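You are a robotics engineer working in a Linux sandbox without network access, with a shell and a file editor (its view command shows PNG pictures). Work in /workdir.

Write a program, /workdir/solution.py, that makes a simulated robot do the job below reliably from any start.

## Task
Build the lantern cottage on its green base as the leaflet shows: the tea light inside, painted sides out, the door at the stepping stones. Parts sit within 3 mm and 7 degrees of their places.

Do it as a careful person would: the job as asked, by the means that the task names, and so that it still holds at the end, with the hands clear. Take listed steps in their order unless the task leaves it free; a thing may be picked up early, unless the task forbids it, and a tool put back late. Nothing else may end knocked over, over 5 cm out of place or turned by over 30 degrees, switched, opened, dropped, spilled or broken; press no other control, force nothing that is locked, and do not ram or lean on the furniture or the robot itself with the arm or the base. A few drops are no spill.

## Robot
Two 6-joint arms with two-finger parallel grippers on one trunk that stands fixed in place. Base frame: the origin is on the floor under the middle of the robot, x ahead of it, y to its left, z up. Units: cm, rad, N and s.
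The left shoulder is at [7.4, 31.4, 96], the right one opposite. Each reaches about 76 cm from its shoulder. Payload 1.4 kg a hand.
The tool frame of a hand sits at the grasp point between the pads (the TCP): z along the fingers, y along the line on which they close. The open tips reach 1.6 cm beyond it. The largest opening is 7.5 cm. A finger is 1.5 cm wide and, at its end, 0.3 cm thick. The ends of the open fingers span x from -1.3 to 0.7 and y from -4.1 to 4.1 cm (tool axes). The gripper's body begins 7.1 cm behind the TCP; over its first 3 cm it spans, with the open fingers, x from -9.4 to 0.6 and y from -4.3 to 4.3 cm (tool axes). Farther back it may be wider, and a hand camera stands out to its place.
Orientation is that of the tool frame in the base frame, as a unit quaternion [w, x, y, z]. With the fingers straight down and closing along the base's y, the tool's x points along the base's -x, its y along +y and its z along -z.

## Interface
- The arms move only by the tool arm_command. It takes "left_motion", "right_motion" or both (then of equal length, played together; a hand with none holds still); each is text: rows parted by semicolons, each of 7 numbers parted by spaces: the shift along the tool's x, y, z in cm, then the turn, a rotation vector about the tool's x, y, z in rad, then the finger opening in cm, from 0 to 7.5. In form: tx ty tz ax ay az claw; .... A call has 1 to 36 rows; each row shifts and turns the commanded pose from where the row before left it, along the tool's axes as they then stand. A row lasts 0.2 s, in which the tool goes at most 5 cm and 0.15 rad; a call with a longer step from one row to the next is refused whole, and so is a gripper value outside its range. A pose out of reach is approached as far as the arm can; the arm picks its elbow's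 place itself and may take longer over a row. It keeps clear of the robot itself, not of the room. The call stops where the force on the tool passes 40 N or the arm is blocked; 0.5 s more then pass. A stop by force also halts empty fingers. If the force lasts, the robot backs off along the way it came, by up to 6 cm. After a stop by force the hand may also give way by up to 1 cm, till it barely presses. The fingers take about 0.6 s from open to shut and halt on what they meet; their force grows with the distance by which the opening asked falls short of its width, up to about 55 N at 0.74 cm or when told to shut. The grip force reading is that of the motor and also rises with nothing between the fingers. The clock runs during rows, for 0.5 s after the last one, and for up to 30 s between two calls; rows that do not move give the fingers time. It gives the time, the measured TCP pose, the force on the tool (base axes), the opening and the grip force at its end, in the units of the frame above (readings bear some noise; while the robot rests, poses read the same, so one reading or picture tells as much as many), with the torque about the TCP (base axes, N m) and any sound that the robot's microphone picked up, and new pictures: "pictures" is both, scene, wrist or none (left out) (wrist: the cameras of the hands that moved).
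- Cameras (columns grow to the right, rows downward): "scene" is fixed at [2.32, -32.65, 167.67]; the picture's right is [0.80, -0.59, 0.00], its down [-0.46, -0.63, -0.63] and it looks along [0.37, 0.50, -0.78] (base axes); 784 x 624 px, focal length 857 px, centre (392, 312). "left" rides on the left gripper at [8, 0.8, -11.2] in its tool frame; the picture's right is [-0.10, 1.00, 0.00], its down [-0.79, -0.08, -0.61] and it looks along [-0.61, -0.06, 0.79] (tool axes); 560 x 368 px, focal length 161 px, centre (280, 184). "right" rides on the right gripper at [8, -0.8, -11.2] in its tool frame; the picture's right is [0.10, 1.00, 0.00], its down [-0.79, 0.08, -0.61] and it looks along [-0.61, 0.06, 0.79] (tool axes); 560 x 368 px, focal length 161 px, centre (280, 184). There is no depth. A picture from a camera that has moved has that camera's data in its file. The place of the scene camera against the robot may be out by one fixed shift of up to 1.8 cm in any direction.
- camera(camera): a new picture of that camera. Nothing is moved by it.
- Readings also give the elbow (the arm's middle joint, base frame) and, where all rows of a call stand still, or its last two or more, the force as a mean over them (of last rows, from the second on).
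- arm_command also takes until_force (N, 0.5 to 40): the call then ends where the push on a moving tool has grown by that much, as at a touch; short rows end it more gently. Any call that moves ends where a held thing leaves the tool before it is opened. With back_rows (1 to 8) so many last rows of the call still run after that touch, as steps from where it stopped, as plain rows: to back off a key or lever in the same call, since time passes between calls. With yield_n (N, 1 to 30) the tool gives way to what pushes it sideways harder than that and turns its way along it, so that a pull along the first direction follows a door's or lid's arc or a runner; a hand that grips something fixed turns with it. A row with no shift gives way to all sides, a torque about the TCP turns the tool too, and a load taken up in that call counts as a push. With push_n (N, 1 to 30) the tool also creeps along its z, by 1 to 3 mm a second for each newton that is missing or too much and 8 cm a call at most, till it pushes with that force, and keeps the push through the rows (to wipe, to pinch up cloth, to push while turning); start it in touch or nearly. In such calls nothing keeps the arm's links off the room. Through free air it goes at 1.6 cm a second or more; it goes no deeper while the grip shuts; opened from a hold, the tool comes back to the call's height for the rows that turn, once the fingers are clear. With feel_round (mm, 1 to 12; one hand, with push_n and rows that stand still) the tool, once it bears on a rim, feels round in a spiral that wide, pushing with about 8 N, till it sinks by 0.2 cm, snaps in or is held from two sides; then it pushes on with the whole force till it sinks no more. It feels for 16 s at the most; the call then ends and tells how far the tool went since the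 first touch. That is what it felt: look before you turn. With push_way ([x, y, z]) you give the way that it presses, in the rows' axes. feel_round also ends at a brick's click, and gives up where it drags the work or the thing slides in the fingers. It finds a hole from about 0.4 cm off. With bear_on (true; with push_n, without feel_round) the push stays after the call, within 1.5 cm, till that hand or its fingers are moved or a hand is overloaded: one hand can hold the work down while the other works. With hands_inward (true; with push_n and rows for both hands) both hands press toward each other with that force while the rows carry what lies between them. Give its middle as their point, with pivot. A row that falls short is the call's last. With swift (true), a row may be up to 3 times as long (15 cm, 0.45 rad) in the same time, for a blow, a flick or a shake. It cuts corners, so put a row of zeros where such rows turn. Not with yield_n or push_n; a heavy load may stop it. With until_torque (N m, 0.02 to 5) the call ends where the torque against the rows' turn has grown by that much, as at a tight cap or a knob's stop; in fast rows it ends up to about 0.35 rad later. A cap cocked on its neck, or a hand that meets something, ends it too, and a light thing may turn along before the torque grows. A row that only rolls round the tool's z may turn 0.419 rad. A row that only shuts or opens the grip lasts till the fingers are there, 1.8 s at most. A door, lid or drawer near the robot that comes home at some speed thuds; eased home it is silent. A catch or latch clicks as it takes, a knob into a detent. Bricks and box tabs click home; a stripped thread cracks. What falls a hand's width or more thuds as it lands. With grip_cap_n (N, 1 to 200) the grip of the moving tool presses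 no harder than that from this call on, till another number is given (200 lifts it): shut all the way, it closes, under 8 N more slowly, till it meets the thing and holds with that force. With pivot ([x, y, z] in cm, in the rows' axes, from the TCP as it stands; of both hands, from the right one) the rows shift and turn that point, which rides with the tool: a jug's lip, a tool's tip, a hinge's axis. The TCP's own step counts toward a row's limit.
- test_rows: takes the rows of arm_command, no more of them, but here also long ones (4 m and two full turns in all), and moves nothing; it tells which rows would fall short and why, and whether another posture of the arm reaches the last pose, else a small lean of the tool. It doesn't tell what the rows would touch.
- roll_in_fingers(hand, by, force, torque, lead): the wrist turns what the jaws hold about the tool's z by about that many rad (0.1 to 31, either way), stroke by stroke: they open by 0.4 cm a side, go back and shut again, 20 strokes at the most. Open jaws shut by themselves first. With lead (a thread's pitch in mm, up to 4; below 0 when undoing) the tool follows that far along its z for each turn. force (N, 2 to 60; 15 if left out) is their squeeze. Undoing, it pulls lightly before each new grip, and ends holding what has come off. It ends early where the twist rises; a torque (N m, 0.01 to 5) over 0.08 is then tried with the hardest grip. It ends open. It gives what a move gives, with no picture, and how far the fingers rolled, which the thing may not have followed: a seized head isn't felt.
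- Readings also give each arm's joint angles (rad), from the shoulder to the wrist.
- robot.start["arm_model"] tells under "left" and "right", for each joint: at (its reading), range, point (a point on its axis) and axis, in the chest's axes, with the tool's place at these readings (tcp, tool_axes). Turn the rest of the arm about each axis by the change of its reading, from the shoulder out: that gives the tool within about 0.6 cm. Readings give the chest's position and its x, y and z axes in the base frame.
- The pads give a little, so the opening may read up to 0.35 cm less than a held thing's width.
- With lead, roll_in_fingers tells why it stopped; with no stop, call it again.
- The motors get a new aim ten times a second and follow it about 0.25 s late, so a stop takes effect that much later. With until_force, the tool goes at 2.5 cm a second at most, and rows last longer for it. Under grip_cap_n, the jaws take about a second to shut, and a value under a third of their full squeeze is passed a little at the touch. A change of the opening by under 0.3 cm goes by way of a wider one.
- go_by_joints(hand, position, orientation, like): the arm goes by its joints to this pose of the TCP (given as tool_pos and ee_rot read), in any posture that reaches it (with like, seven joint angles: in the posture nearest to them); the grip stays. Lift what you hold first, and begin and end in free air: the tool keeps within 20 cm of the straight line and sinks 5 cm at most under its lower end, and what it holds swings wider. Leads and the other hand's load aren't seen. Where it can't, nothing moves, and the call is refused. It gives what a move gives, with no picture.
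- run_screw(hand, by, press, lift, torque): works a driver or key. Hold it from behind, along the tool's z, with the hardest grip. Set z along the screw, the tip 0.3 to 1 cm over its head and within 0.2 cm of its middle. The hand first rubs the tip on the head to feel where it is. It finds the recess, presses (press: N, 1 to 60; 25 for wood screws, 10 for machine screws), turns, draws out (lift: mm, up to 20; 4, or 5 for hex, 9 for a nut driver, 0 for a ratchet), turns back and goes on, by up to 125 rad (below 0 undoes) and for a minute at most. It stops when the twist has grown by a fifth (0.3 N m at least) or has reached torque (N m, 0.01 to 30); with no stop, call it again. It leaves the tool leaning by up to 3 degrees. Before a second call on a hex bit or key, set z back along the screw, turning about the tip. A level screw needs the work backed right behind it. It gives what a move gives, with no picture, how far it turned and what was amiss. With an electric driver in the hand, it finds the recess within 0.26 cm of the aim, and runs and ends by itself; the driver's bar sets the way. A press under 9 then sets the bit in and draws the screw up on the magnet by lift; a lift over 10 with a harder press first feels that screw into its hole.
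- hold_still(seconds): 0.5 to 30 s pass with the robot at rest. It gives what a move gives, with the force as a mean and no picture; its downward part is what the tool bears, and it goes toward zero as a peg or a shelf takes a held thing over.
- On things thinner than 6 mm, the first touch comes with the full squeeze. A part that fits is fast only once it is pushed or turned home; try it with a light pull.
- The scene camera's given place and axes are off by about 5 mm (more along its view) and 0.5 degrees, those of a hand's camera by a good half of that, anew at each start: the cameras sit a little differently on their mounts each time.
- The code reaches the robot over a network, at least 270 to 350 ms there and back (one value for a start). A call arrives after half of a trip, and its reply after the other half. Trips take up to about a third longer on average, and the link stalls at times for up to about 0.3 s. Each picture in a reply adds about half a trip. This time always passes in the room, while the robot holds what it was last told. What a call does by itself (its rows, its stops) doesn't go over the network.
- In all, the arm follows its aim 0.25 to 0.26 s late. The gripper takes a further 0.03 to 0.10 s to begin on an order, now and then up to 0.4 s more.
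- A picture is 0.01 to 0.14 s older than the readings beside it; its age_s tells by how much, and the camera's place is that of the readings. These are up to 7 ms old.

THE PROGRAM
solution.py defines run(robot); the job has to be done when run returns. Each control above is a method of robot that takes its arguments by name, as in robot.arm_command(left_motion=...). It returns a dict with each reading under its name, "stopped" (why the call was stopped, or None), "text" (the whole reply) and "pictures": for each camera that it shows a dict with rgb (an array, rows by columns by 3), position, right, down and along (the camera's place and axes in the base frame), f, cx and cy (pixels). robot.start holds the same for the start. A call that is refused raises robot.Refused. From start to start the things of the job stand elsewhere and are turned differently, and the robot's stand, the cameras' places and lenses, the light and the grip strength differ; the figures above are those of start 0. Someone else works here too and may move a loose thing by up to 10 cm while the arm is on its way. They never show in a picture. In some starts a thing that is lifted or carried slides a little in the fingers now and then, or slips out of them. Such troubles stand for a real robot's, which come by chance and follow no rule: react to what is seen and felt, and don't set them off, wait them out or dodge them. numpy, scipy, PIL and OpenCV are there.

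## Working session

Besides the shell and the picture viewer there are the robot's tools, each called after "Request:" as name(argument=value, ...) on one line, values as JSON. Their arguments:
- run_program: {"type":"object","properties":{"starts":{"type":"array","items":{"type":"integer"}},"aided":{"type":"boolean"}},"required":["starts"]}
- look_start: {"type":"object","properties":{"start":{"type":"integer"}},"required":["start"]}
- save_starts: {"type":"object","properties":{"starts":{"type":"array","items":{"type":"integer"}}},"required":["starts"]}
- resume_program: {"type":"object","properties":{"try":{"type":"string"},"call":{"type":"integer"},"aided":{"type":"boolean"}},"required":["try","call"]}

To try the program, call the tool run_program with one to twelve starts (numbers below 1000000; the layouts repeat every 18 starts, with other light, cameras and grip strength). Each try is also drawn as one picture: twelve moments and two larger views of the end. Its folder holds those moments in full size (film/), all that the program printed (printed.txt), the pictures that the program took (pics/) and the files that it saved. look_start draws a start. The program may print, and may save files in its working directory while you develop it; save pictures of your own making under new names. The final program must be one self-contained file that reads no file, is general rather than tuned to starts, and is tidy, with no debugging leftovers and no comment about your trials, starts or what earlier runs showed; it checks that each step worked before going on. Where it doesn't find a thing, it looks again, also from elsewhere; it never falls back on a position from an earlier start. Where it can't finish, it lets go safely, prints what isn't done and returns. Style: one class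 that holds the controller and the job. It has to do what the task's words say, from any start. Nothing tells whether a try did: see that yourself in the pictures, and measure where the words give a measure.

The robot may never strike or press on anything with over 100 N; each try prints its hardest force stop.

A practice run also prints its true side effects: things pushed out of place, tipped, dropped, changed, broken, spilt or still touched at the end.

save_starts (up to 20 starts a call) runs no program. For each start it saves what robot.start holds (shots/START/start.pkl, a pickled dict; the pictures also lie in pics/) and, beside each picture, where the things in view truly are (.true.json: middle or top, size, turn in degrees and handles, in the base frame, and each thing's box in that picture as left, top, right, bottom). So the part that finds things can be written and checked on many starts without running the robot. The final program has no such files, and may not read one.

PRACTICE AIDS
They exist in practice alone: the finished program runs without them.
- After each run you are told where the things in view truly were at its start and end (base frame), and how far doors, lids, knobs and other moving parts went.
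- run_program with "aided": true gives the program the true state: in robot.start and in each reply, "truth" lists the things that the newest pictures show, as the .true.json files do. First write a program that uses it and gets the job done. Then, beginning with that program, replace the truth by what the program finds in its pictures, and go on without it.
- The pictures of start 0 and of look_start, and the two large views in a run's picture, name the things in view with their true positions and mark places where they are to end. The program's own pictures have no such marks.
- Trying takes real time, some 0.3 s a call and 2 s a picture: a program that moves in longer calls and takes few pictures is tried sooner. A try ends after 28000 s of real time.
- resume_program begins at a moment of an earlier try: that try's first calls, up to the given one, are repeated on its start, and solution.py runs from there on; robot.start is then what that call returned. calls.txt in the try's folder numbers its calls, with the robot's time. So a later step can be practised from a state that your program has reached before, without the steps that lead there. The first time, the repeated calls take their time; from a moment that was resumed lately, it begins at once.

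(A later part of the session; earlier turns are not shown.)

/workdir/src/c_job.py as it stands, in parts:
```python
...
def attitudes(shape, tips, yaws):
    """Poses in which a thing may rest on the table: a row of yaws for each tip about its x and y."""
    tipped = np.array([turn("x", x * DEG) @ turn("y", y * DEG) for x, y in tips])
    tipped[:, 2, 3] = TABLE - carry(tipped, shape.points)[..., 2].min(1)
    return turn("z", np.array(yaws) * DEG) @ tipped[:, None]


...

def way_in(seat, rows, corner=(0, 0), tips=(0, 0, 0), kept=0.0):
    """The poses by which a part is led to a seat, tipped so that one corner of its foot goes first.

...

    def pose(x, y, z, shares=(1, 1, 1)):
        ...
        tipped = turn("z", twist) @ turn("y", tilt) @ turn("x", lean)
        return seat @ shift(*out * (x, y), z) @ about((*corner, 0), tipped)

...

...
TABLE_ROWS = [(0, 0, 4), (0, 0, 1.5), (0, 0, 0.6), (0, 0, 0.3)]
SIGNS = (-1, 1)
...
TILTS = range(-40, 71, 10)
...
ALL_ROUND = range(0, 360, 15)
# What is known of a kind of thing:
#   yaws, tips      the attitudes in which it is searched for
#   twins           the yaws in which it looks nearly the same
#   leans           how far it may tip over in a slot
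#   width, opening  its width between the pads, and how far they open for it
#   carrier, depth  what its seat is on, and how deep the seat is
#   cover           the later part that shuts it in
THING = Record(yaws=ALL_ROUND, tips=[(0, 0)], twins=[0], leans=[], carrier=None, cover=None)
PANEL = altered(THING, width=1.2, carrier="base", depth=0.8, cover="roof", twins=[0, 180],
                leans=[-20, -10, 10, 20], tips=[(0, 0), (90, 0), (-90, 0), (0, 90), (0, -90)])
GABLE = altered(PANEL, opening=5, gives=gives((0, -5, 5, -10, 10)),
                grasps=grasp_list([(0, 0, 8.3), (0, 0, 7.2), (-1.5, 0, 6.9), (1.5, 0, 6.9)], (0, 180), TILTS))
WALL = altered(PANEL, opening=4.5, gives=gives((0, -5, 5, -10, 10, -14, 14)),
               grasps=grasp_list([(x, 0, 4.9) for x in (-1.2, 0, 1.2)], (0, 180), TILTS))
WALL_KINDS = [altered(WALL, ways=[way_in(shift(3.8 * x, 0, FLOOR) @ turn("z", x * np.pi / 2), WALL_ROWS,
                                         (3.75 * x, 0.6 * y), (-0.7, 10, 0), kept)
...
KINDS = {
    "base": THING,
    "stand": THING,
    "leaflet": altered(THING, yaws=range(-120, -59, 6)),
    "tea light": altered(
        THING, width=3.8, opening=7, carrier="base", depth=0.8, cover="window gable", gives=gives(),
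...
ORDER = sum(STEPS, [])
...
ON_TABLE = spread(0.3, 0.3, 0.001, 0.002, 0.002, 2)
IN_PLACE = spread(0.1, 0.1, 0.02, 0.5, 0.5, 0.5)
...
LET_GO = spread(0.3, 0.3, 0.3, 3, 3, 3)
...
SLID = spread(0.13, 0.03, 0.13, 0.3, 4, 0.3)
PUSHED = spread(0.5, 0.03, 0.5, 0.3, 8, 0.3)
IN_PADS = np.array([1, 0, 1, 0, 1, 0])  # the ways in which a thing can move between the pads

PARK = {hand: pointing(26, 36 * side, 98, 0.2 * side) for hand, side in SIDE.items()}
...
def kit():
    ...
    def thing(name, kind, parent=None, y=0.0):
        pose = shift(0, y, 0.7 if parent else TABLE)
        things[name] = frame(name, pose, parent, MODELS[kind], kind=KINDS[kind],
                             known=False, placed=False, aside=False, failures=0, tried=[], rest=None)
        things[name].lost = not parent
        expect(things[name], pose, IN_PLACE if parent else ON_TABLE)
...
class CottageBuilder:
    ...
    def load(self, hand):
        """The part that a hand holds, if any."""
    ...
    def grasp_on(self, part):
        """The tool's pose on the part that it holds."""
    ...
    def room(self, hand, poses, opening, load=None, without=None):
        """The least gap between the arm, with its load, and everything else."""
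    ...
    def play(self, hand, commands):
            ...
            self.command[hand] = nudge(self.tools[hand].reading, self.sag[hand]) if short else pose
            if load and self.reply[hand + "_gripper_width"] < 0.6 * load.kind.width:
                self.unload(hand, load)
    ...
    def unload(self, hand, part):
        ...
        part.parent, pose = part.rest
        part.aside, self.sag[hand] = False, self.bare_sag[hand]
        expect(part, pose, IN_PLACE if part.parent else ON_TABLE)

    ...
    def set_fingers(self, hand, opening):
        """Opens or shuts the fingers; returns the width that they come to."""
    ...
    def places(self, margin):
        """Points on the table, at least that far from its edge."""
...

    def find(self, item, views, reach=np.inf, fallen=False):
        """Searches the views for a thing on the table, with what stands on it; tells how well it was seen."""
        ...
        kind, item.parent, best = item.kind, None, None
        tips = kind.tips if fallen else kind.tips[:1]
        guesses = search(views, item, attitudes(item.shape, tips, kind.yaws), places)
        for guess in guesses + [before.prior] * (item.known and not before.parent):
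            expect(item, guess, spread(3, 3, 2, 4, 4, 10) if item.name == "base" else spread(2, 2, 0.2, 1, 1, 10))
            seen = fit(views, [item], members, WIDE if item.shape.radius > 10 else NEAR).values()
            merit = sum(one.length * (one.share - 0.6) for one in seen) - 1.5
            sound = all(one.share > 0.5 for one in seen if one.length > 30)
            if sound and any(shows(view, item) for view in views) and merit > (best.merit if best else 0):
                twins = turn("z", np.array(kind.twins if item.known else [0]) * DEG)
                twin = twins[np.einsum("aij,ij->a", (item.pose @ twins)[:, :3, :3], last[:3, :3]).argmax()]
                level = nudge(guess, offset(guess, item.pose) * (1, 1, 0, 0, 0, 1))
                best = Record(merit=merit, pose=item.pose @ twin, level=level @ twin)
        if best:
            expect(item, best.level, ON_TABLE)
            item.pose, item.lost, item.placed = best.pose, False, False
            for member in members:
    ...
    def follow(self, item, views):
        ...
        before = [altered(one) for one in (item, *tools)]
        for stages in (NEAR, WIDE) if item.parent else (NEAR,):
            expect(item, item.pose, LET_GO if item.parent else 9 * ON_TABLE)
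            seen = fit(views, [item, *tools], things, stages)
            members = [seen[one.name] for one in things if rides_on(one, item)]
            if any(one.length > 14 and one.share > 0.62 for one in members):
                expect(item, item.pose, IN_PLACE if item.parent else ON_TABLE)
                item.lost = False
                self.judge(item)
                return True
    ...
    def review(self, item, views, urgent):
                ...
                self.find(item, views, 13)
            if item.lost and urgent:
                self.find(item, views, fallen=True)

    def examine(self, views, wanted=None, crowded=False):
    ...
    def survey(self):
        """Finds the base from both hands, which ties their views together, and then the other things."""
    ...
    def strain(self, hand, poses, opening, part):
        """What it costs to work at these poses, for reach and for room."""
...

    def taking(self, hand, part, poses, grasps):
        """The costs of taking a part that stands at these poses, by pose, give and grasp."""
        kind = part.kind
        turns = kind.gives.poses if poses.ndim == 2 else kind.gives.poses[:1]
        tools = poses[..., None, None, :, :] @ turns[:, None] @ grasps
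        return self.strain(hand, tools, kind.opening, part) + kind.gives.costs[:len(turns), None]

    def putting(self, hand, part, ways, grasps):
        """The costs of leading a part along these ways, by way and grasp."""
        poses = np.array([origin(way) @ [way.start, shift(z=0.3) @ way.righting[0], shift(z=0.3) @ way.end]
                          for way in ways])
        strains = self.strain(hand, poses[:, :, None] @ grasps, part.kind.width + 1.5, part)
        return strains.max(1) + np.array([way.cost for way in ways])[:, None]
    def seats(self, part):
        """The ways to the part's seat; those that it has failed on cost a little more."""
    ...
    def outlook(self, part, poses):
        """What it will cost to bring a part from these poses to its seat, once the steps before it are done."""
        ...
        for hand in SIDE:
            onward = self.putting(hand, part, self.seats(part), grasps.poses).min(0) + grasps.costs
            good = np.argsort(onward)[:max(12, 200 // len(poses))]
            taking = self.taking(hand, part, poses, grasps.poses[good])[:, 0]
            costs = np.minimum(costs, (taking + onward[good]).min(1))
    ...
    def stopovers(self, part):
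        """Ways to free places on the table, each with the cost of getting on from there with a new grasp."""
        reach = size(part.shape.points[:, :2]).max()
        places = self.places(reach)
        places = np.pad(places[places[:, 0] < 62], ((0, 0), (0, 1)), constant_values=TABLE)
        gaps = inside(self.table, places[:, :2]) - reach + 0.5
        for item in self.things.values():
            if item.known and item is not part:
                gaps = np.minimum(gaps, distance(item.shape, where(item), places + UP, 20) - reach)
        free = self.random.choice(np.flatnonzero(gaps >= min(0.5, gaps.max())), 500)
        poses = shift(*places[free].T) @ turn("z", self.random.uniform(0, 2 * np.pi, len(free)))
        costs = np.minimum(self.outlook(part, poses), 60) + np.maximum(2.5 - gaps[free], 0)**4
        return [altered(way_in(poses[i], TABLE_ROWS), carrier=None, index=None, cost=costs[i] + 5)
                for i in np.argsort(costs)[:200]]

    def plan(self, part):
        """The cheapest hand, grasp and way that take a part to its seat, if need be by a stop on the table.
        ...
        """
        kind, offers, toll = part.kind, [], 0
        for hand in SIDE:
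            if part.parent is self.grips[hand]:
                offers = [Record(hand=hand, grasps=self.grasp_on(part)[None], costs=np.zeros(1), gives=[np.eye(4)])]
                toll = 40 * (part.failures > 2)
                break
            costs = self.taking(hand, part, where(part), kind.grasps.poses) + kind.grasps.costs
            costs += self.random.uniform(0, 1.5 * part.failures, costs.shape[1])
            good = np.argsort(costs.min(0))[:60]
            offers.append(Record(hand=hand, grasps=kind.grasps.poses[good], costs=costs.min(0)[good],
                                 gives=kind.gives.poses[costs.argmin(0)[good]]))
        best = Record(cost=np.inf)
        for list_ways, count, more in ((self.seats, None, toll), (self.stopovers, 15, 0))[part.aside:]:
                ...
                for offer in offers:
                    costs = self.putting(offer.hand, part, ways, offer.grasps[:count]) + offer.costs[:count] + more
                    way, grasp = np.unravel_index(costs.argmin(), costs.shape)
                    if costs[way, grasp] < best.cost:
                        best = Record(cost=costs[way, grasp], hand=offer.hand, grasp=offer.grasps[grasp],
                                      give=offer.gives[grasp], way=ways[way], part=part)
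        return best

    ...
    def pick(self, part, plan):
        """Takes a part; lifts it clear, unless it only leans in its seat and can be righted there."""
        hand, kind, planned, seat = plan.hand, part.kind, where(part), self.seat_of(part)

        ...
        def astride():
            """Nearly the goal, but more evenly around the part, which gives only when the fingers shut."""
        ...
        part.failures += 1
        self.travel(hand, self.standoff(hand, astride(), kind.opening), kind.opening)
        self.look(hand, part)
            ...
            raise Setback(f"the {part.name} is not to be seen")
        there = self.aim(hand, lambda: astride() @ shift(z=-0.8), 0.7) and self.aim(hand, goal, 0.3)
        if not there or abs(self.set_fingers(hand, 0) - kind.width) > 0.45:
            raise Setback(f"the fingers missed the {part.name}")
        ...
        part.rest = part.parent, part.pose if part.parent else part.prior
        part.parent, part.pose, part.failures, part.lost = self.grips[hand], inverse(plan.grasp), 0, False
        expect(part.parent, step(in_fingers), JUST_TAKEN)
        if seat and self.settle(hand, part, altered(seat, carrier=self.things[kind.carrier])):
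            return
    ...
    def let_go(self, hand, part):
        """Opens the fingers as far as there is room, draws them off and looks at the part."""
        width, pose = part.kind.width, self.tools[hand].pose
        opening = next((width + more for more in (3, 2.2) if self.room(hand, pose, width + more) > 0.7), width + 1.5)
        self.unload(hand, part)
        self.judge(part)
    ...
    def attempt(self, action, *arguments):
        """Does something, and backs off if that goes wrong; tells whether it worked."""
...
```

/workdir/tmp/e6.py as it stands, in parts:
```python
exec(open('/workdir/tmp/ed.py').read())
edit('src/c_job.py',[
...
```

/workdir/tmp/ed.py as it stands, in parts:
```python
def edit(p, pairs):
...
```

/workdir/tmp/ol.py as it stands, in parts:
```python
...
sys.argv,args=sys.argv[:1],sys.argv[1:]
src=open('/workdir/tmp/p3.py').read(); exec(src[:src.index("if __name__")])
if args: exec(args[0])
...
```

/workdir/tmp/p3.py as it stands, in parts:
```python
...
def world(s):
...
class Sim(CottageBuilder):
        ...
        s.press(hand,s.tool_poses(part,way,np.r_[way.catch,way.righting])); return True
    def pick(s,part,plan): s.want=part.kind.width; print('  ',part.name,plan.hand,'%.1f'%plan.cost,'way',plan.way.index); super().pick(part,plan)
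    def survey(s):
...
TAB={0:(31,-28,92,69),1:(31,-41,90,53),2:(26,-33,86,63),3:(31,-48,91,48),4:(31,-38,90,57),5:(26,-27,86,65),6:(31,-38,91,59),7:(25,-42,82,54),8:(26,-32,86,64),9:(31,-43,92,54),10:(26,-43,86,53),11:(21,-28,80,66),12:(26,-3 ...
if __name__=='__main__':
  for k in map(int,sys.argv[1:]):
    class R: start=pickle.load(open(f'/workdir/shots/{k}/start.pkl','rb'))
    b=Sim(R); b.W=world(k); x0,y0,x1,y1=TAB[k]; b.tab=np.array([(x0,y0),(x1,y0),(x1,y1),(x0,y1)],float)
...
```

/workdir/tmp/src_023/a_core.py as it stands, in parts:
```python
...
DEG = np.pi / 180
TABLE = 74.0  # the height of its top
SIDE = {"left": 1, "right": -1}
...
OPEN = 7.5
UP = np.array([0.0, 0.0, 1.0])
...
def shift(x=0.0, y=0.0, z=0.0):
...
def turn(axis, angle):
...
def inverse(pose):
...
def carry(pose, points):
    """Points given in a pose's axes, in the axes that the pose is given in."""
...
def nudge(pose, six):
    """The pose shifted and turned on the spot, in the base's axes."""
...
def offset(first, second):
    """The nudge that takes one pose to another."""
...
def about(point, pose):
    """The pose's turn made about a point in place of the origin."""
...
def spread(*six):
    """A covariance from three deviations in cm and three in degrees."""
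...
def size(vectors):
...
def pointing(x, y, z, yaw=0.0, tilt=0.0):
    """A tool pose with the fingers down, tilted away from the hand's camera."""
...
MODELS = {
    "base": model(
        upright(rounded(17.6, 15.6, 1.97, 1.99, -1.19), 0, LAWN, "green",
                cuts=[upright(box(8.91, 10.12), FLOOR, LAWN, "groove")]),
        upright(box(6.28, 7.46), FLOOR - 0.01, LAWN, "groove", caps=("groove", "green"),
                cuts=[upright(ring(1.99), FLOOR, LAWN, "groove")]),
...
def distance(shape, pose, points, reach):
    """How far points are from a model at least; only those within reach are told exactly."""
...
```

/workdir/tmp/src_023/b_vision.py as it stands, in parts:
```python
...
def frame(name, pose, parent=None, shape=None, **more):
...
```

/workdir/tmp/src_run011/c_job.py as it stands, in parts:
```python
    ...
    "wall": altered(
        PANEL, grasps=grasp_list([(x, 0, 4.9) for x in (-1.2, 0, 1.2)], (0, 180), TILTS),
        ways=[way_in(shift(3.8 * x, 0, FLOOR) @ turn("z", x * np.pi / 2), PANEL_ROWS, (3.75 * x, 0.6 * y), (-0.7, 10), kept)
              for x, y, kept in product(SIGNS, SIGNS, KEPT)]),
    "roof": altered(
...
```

View /workdir/tmp/m.png

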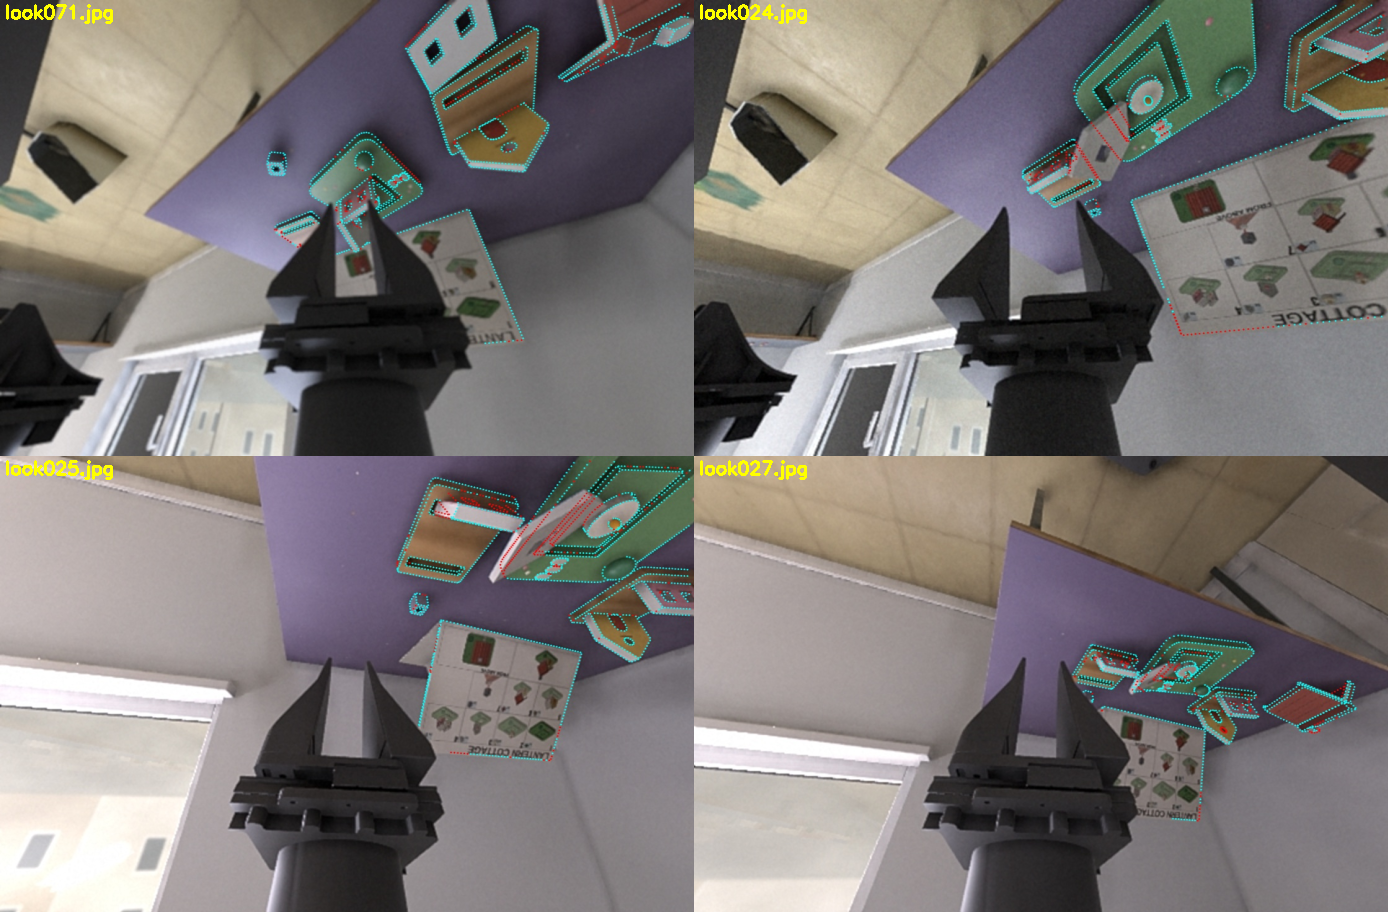

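```bash
cd /workdir && cat > tmp/e1.py <<'EOF'
exec(open('/workdir/tmp/ed.py').read())
edit('/workdir/src/c_job.py',[
# attitudes
("""    tipped[:, 2, 3] = TABLE - carry(tipped, shape.points)[..., 2].min(1)
    return turn("z", np.array(yaws) * DEG) @ tipped[:, None]
""","""    tipped[:, :2, 3] = -carry(tipped, shape.middle[None])[:, 0, :2]
    tipped[:, 2, 3] = TABLE - carry(tipped, shape.points)[..., 2].min(1)
    return turn("z", np.array(yaws) * DEG) @ tipped[:, None]


def resting(item):
    \"\"\"The nearest pose in which a thing rests on the table.\"\"\"
    tipped, pose = attitudes(item.shape, item.kind.tips, [0])[:, 0], item.pose
    rest = tipped[(tipped[:, 2, :3] @ pose[2, :3]).argmax()]
    spin = Rotation.align_vectors(UP, pose[:3, :3] @ rest[2, :3])[0]
    return nudge(pose, np.r_[0, 0, rest[2, 3] - pose[2, 3], spin.as_rotvec()])


def toppled(item):
    return where(item)[2, 2] < 0.8
"""),
("""def way_in(seat, rows,""","""def span(width, places):
    \"\"\"A hold from edge to edge of a lying panel, slanted so that the panel can be stood up.

    A place is the middle between the fingertips in the panel's x and z, and the angle at which they point.
    \"\"\"
    tools = [pointing(0, 0, 0, np.pi * (tilt < 0), tilt * DEG) @ shift(z=-1.45) for tilt in (-30, -22, 30, 42)]
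    poses = [shift(x, 0, z) @ turn("y", -angle * DEG) @ turn("x", face * np.pi / 2) @ tool
             for (x, z, angle), face, tool in product(places, SIGNS, tools)]
    return Record(width=width, opening=OPEN, approach=2.0, gives=gives(),
                  grasps=Record(poses=np.array(poses), costs=np.zeros(len(poses))))


def way_in(seat, rows,"""),
("return seat @ shift(*out * (x, y), z) @ about(","return shift(z=z) @ seat @ shift(*out * (x, y)) @ about("),
("""#   yaws, tips      the attitudes in which it is searched for
""","""#   yaws, tips      the attitudes in which it rests on the table
#   props           further tips, in which it may lean on other things after a fall
"""),
("""#   width, opening  its width between the pads, and how far they open for it
""","""#   width, opening  its width between the pads, and how far they open for it
#   approach        from how far back the fingers slide onto it
#   span            another such hold, for when it has fallen
"""),
("""THING = Record(yaws=ALL_ROUND, tips=[(0, 0)], twins=[0], leans=[], carrier=None, cover=None)
""","""THING = Record(yaws=ALL_ROUND, tips=[(0, 0)], props=[], twins=[0], leans=[],
               approach=0.8, span=None, carrier=None, cover=None)
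"""),
("""                leans=[-20, -10, 10, 20], tips=[(0, 0), (90, 0), (-90, 0), (0, 90), (0, -90)])
""","""                leans=[-20, -10, 10, 20], tips=[(0, 0), (90, 0), (-90, 0), (0, 90), (0, -90)],
                props=list(product((-60, -30, 30, 60), range(0, 360, 45))))
"""),
("""(1.5, 0, 6.9)], (0, 180), TILTS))
""","""(1.5, 0, 6.9)], (0, 180), TILTS),
                span=span(7.0, [(3.14, 3.08, 157.5), (-3.14, 3.08, 22.5), (-1.32, 7.54, -67.5), (1.32, 7.54, -112.5)]))
"""),
("""for x in (-1.2, 0, 1.2)], (0, 180), TILTS))
""","""for x in (-1.2, 0, 1.2)], (0, 180), TILTS),
               span=span(6.08, [(2.8, 3.04, 180), (-2.8, 3.04, 0)]))
"""),
("""PUSHED = spread(0.5, 0.03, 0.5, 0.3, 8, 0.3)
""","""PUSHED = spread(0.5, 0.03, 0.5, 0.3, 8, 0.3)
FALLEN = spread(2, 2, 2, 15, 15, 15)
"""),
("""        things[name] = frame(name, pose, parent, MODELS[kind], kind=KINDS[kind],
                             known=False, placed=False, aside=False, failures=0, tried=[], rest=None)
""","""        things[name] = frame(name, pose, parent, MODELS[kind], kind=KINDS[kind], hold=None, rest=None,
                             known=False, placed=False, propped=False, aside=False, failures=0, tried=[])
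"""),
("< 0.6 * load.kind.width:","< 0.6 * load.hold.width:"),
("""        part.aside, self.sag[hand] = False, self.bare_sag[hand]
""","""        part.aside, part.propped, self.sag[hand] = False, False, self.bare_sag[hand]
"""),
# find
("""    def find(self, item, views, reach=np.inf, fallen=False):""","""    def find(self, item, views, reach=np.inf, tips=None):"""),
("""        tips = kind.tips if fallen else kind.tips[:1]
        guesses = search(views, item, attitudes(item.shape, tips, kind.yaws), places)
        for guess in guesses + [before.prior] * (item.known and not before.parent):
            expect(item, guess, spread(3, 3, 2, 4, 4, 10) if item.name == "base" else spread(2, 2, 0.2, 1, 1, 10))
            seen = fit(views, [item], members, WIDE if item.shape.radius > 10 else NEAR).values()
""","""        loose = bool(tips and kind.props)
        cov = FALLEN if loose else spread(3, 3, 2, 4, 4, 10) if item.name == "base" else spread(2, 2, 0.2, 1, 1, 10)
        guesses = search(views, item, attitudes(item.shape, tips or kind.tips[:1], kind.yaws), places)
        for guess in guesses + [before.prior] * (item.known and not before.parent):
            expect(item, guess, cov)
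            seen = fit(views, [item], members, WIDE if loose or item.shape.radius > 10 else NEAR).values()
"""),
("""kind.twins if item.known else [0]) * DEG)""","""kind.twins if item.known and not loose else [0]) * DEG)"""),
("""                level = nudge(guess, offset(guess, item.pose) * (1, 1, 0, 0, 0, 1))
                best = Record(merit=merit, pose=item.pose @ twin, level=level @ twin)
        if best:
            expect(item, best.level, ON_TABLE)
""","""                best = Record(merit=merit, pose=item.pose @ twin, level=resting(item) @ twin)
        if best:
            item.propped = loose and size(offset(best.pose, best.level) * (0, 0, 1, 9, 9, 0)) > 1
            expect(item, *(best.pose, IN_PLACE) if item.propped else (best.level, ON_TABLE))
"""),
("""        for stages in (NEAR, WIDE) if item.parent else (NEAR,):
            expect(item, item.pose, LET_GO if item.parent else 9 * ON_TABLE)
""","""        raised = item.parent or item.propped
        for stages in (NEAR, WIDE) if raised else (NEAR,):
            expect(item, item.pose, LET_GO if raised else 9 * ON_TABLE)
"""),
("""                expect(item, item.pose, IN_PLACE if item.parent else ON_TABLE)
                item.lost = False
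""","""                expect(item, item.pose, IN_PLACE if raised else ON_TABLE)
                item.lost = False
"""),
("""            if item.lost and urgent:
                self.find(item, views, fallen=True)
""","""            for tips in (item.kind.tips, item.kind.props):
                if item.lost and urgent and tips:
                    self.find(item, views, tips=tips)
"""),
# planning
("""    def taking(self, hand, part, poses, grasps):
        \"\"\"The costs of taking a part that stands at these poses, by pose, give and grasp.\"\"\"
        kind = part.kind
        turns = kind.gives.poses if poses.ndim == 2 else kind.gives.poses[:1]
        tools = poses[..., None, None, :, :] @ turns[:, None] @ grasps
        return self.strain(hand, tools, kind.opening, part) + kind.gives.costs[:len(turns), None]

    def putting(self, hand, part, ways, grasps):
""","""    def holds(self, part):
        \"\"\"The hands and holds by which a part may be taken.\"\"\"
        kind = part.kind
        return list(product(SIDE, (kind, kind.span) if kind.span and toppled(part) else (kind,)))

    def taking(self, hand, hold, part, poses, grasps):
        \"\"\"The costs of taking a part that stands at these poses, by pose, give and grasp.\"\"\"
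        turns = hold.gives.poses if poses.ndim == 2 else hold.gives.poses[:1]
        tools = poses[..., None, None, :, :] @ turns[:, None] @ grasps
        return self.strain(hand, tools, hold.opening, part) + hold.gives.costs[:len(turns), None]

    def putting(self, hand, hold, part, ways, grasps):
"""),
("@ grasps, part.kind.width + 1.5, part)","@ grasps, min(hold.width + 1.5, OPEN), part)"),
("onward = self.putting(hand, part, self.seats(part)","onward = self.putting(hand, part.kind, part, self.seats(part)"),
("taking = self.taking(hand, part, poses,","taking = self.taking(hand, part.kind, part, poses,"),
("""        \"\"\"Ways to free places on the table, each with the cost of getting on from there with a new grasp.\"\"\"
        reach = size(part.shape.points[:, :2]).max()
""","""        \"\"\"Ways to free places on the table, each with the cost of getting on from there with a new grasp.

        A toppled part may be set down on any side, and may need further stops.
        \"\"\"
        tipped = attitudes(part.shape, part.kind.tips[:None if toppled(part) else 1], [0])[:, 0]
        reach = size(carry(tipped, part.shape.points)[..., :2]).max()
"""),
("""        costs = np.minimum(self.outlook(part, poses), 60) + np.maximum(2.5 - gaps[free], 0)**4
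        return [altered(way_in(poses[i], TABLE_ROWS), carrier=None, index=None, cost=costs[i] + 5)
                for i in np.argsort(costs)[:200]]
""","""        poses = poses @ np.resize(tipped, poses.shape)
        stop = 5 + np.maximum(2.5 - gaps[free], 0)**4
        costs = stop + np.minimum(self.outlook(part, poses), 60)
        if toppled(part):
            grips = np.concatenate([self.taking(hand, hold, part, poses, hold.grasps.poses)[:, 0]
                                    for hand, hold in self.holds(part)], 1)
            for _ in range(2):
                costs = np.minimum(costs, stop + (grips + (grips + costs[:, None]).min(0)).min(1))
        return [altered(way_in(poses[i], TABLE_ROWS), carrier=None, index=None, cost=costs[i])
                for i in np.argsort(costs)[:200 * len(tipped)]]
"""),
("""        kind, offers, toll = part.kind, [], 0
        for hand in SIDE:
            if part.parent is self.grips[hand]:
                offers = [Record(hand=hand, grasps=self.grasp_on(part)[None], costs=np.zeros(1), gives=[np.eye(4)])]
""","""        offers, toll = [], 0
        for hand, hold in self.holds(part):
            if part.parent is self.grips[hand]:
                offers = [Record(hand=hand, hold=part.hold, grasps=self.grasp_on(part)[None],
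                                 costs=np.zeros(1), gives=[np.eye(4)])]
"""),
("""self.taking(hand, part, where(part), kind.grasps.poses) + kind.grasps.costs""","""self.taking(hand, hold, part, where(part), hold.grasps.poses) + hold.grasps.costs"""),
("""            offers.append(Record(hand=hand, grasps=kind.grasps.poses[good], costs=costs.min(0)[good],
                                 gives=kind.gives.poses[costs.argmin(0)[good]]))
""","""            offers.append(Record(hand=hand, hold=hold, grasps=hold.grasps.poses[good],
                                 costs=costs.min(0)[good], gives=hold.gives.poses[costs.argmin(0)[good]]))
"""),
("""                    costs = self.putting(offer.hand, part, ways, offer.grasps[:count]) + offer.costs[:count] + more
""","""                    costs = self.putting(offer.hand, offer.hold, part, ways, offer.grasps[:count])
                    costs += offer.costs[:count] + more
"""),
("""                        best = Record(cost=costs[way, grasp], hand=offer.hand, grasp=offer.grasps[grasp],
                                      give=offer.gives[grasp], way=ways[way], part=part)
""","""                        best = Record(cost=costs[way, grasp], part=part, hand=offer.hand, hold=offer.hold,
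                                      grasp=offer.grasps[grasp], give=offer.gives[grasp], way=ways[way])
"""),
# pick
("hand, kind, planned, seat = plan.hand, part.kind,","hand, hold, planned, seat = plan.hand, plan.hold,"),
("astride(), kind.opening), kind.opening)","astride(), hold.opening), hold.opening)"),
("shift(z=-0.8), 0.7)","shift(z=-hold.approach), 0.7)"),
("self.set_fingers(hand, 0) - kind.width)","self.set_fingers(hand, 0) - hold.width)"),
("""        part.parent, part.pose, part.failures, part.lost = self.grips[hand], inverse(plan.grasp), 0, False
""","""        part.parent, part.pose, part.hold = self.grips[hand], inverse(plan.grasp), hold
        part.failures, part.lost = 0, False
"""),
("altered(seat, carrier=self.things[kind.carrier])","altered(seat, carrier=self.things[part.kind.carrier])"),
("""        width, pose = part.kind.width, self.tools[hand].pose
        opening = next((width + more for more in (3, 2.2) if self.room(hand, pose, width + more) > 0.7), width + 1.5)
""","""        pose, openings = self.tools[hand].pose, np.minimum(part.hold.width + np.array([3, 2.2, 1.5]), OPEN)
        opening = next((opening for opening in openings if self.room(hand, pose, opening) > 0.7), openings[-1])
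"""),
])
EOF
python3 tmp/e1.py; sed -i 's/s.want=part.kind.width/s.want=plan.hold.width/' tmp/p3.py; python3 tmp/p3.py 0 5 2>&1 | tail -22
cat > tmp/p4.py <<'EOF'
# offline: a panel lies flat somewhere near its stand; can it be brought to its seat?
import sys
src=open('/workdir/tmp/p3.py').read().split("if __name__")[0]; exec(src)
import io,contextlib
from collections import Counter
res=Counter()
for k in map(int,sys.argv[2:]):
  for rep in range(int(sys.argv[1])):
    class R:
        start=pickle.load(open(f'/workdir/shots/{k}/start.pkl','rb')); Refused=KeyError
    b=Sim(R); b.W=world(k); x0,y0,x1,y1=TAB[k]; b.tab=np.array([(x0,y0),(x1,y1)],float)
    if 'leaflet' not in b.W: b.W['leaflet']=shift(76,b.W['base'][1,3],74)@turn('z',-np.pi/2)
    b.survey(); rng=np.random.default_rng(k*100+rep); name=ORDER[1+rng.integers(4)]; part=b.things[name]
    for n in ORDER[:ORDER.index(name)]:
        it=b.things[n]; it.parent=b.things['base']; it.pose=it.kind.ways[0].seat; it.placed=True
    at=where(part)[:3,3]; part.parent=None
    while True:
        T=shift(*(at[:2]+rng.normal(0,7,2)+(-3,0)))@attitudes(part.shape,[(rng.choice([-90,90]),0)],[rng.uniform(0,360)])[0,0]; P=carry(T,part.shape.outline)
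        if inside(b.table,P[:,:2]).min()>0 and all(distance(o.shape,where(o),P,20).min()>0.05 for o in b.things.values() if o is not part): break
    expect(part,T,ON_TABLE); out=io.StringIO(); t=time.time(); bad=0
    with contextlib.redirect_stdout(out):
        for i in range(14):
            if part.placed or bad>2: break
            bad+=not b.attempt(b.advance,[part])
    L=[' '.join(l.split()[-4:-2]) if 'way ' in l and 'Setb' not in l else l[9:40] for l in out.getvalue().split('\n') if 'way ' in l or 'Setback' in l]
    res[name.split()[-1],part.placed]+=1
    print(k,name,mid(part)[:2] if 0 else P.mean(0)[:2].round(),part.placed,' | '.join(L)[:110],'%ds'%(time.time()-t),flush=True)
print(res)
EOF
(timeout 560 python3 tmp/p4.py 2 0 1 2 3 4 5 6 7 8 > tmp/p4a.txt 2>&1 &) ; timeout 540 python3 tmp/p4.py 2 9 10 11 12 13 14 15 16 17 > tmp/p4b.txt 2>&1; cat tmp/p4a.txt tmp/p4b.txt
```

```text
   door gable left 1.3 way 2
Traceback (most recent call last):
  File "/workdir/src/c_job.py", line 958, in attempt
    action(*arguments)
    ~~~~~~^^^^^^^^^^^^
  File "/workdir/src/c_job.py", line 938, in advance
    raise Setback(f"the {plan.part.name} is out of reach")
Setback: the roof is out of reach

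During handling of the above exception, another exception occurred:

Traceback (most recent call last):
  File "/workdir/tmp/p3.py", line 42, in <module>
    b.__class__=Sim; print('layout',k); t=time.time(); b.build(); print('  left','','rows',b.rows,'%ds'%(time.time()-t))
                                                       ~~~~~~~^^
  File "/workdir/src/c_job.py", line 981, in build
    setbacks += not self.attempt(self.advance, self.due())
                    ~~~~~~~~~~~~^^^^^^^^^^^^^^^^^^^^^^^^^^
  File "/workdir/src/c_job.py", line 960, in attempt
    except (Setback, ValueError, self.robot.Refused) as setback:
                                 ^^^^^^^^^^^^^^^^^^
AttributeError: type object 'R' has no attribute 'Refused'
Traceback (most recent call last):
  File "/workdir/tmp/p4.py", line 27, in <module>
    print(k,name,mid(part)[:2] if 0 else P.mean(0)[:2].round(),part.placed,' | '.join(L)[:110],'%ds'%(time.time()-t),flush=True)
    ~~~~~^^^^^^^^^^^^^^^^^^^^^^^^^^^^^^^^^^^^^^^^^^^^^^^^^^^^^^^^^^^^^^^^^^^^^^^^^^^^^^^^^^^^^^^^^^^^^^^^^^^^^^^^^^^^^^^^^^^^^^^
TypeError: print() got an unexpected keyword argument 'flush'
```

```bash
cd /workdir && pkill -f p4.py; sed -i "s/,flush=True)/)/" tmp/p4.py; sed -i "s/class R: start=pickle.load(open(f'\/workdir\/shots\/{k}\/start.pkl','rb'))/class R: start=pickle.load(open(f'\/workdir\/shots\/{k}\/start.pkl','rb')); Refused=KeyError/" tmp/p3.py; python3 tmp/p3.py 0 5 2>&1 | tail -32
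```

```text
   second wall left 0.0 way 0
   first wall left 1.1 way 0
   door gable left 1.3 way 2
Setback: the roof is out of reach.
Setback: the roof is out of reach.
Setback: the roof is out of reach.
Setback: the roof is out of reach.
Setback: the roof is out of reach.
Setback: the roof is out of reach.
Setback: the roof is out of reach.
Setback: the roof is out of reach.
Setback: the roof is out of reach.
Setback: the roof is out of reach.
Setback: the roof is out of reach.
Setback: the roof is out of reach.
Setback: the roof is out of reach.
Setback: the roof is out of reach.
Setback: the roof is out of reach.
Not in place: roof, chimney.
  left  rows 673 9s
layout 5
   tea light left 3.6 way 0
   SO 3.1 -0.0
   window gable right 1.2 way 0
   second wall left 0.0 way 0
   first wall left 5.8 way 0
   door gable left 3.3 way 2
   roof left 9.2 way 0
   SO 1.1 0.9
   chimney right 1.5 way 10
The cottage is built.
  left  rows 901 9s
```

```bash
cd /workdir && cat > tmp/e1.py <<'EOF'
exec(open('/workdir/tmp/ed.py').read())
edit('/workdir/src/c_job.py',[
("poses = shift(*places[free].T) @ turn(","poses = shift(*places[free, :2].T) @ turn("),
])
EOF
python3 tmp/e1.py; python3 tmp/p3.py 0 5 2>&1 | grep -v SO | tail -24 | tr '\n' ';'; echo; export OMP_NUM_THREADS=1 OPENBLAS_NUM_THREADS=1;  (timeout 520 python3 -u tmp/p4.py 2 0 1 2 3 4 5 6 7 8 > tmp/p4a.txt 2>&1 &) ; timeout 520 python3 -u tmp/p4.py 2 9 10 11 12 13 14 15 16 17 > tmp/p4b.txt 2>&1; cat tmp/p4a.txt tmp/p4b.txt
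```

```text
layout 0;   tea light left 2.5 way 0;   window gable right 1.5 way 0;   second wall left 0.0 way 0;   first wall left 1.1 way 0;   door gable left 1.3 way 2;   roof left 5.1 way None;   roof left 0.7 way 0;   chimney right 5.4 way 12;The cottage is built.;  left  rows 1002 9s;layout 5;   tea light left 3.6 way 0;   window gable right 1.2 way 0;   second wall left 0.0 way 0;   first wall left 5.8 way 0;   door gable left 3.3 way 2;   roof left 5.1 way None;   roof left 0.4 way 0;   chimney right 1.5 way 10;The cottage is built.;  left  rows 997 9s;
0 door gable [62. 49.] False the door gable is out of reach. | the door gable is out of reach. | the door gable is out of reach. 8s
0 first wall [39. -4.] True right 13.6 | right 6.9 | left 1.0 11s
1 door gable [40. 26.] True left 3.4 1s
1 first wall [ 38. -14.] True right 14.0 | right 8.7 | right 8.9 | left 1.3 14s
2 window gable [40. -6.] True left 4.0 0s
2 first wall [ 42. -18.] True right 17.0 | right 10.1 | left 1.8 12s
3 window gable [ 46. -23.] True right 7.8 | right 0.2 5s
3 window gable [ 45. -37.] True right 8.2 | right 0.2 5s
4 door gable [40. 38.] True left 4.1 | no free way for the left hand. 2s
4 first wall [ 42. -22.] True right 12.4 | right 4.0 5s
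5 second wall [36. 31.] True left 15.2 | left 8.9 | left 1.1 15s
5 door gable [37. 39.] True left 6.0 1s
6 first wall [ 38. -18.] True right 9.3 | right 2.2 5s
6 first wall [ 44. -17.] True right 11.9 | left 8.7 | right 8.6 | right 1.8 15s
7 window gable [ 40. -22.] True right 4.8 1s
7 window gable [ 51. -29.] True right 13.5 | right 8.5 | left 0.5 12s
8 window gable [35. -5.] True right 8.6 | right 3.0 | no free way for the right hand. | right 2.4 7s
8 first wall [39. -6.] True left 12.3 | left 17.5 | left 4.8 17s
Counter({('gable', np.True_): 9, ('wall', np.True_): 8, ('gable', False): 1})
9 second wall [45. 35.] False the second wall is out of reach | the second wall is out of reach | the second wall is out of reach 7s
9 second wall [47. 24.] True left 16.4 | right 8.9 | right 1.8 10s
10 window gable [ 62. -19.] True right 9.9 | right 0.1 6s
10 door gable [64. 27.] True left 24.9 | right 4.0 12s
11 first wall [38.  2.] True left 13.5 | right 6.7 | left 1.1 10s
11 window gable [39.  2.] True right 8.5 | left 0.7 7s
12 second wall [41. 27.] True left 19.6 | right 11.6 | right 10.5 | left 1.3 21s
12 door gable [64. 38.] True left 8.5 | left 0.1 6s
13 second wall [40. 36.] False the second wall is out of reach | the second wall is out of reach | the second wall is out of reach 7s
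13 window gable [65. -0.] False the window gable is out of reac | the window gable is out of reac | the window gable is out of reac 8s
14 window gable [ 45. -17.] True right 14.2 | right 7.4 | right 1.7 9s
14 door gable [60. 24.] False the door gable is out of reach. | the door gable is out of reach. | the door gable is out of reach. 5s
15 window gable [ 49. -37.] True right 8.2 | right 0.1 5s
15 door gable [62. -2.] True right 15.6 | right 10.7 | right 2.3 11s
16 first wall [ 46. -29.] True right 10.4 | right 2.7 8s
16 first wall [ 32. -27.] True right 13.3 | right 8.5 | right 0.9 11s
17 window gable [ 51. -15.] True right 8.2 | right 0.7 6s
17 door gable [58. 28.] False the door gable is out of reach. | the door gable is out of reach. | the door gable is out of reach. 8s
Counter({('gable', np.True_): 8, ('wall', np.True_): 5, ('gable', False): 3, ('wall', False): 2})
```

```bash
cd /workdir && ls && cmp solution.py tmp/solution_023.py && echo same && wc -l src/*.py solution.py && cat build.sh && ls runs | tail -5
```

```text
build.sh
dev
pics
runs
shots
solution.py
src
start0
tmp
same
   329 src/a_core.py
   406 src/b_vision.py
   992 src/c_job.py
    78 src/e2.py
    98 src/e3.py
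    13 src/e4.py
     2 src/e5.py
     3 src/e6.py
    18 src/e7.py
    14 src/e8.py
    39 src/e9.py
   150 src/x_dev.py
  1673 solution.py
  3815 total
#!/bin/bash
cd /workdir; cat src/a_core.py src/b_vision.py src/c_job.py ${1:+src/x_dev.py src/$1.py} > solution.py
023_start107
023_start108
023_start109
023_start110
023_start111
```

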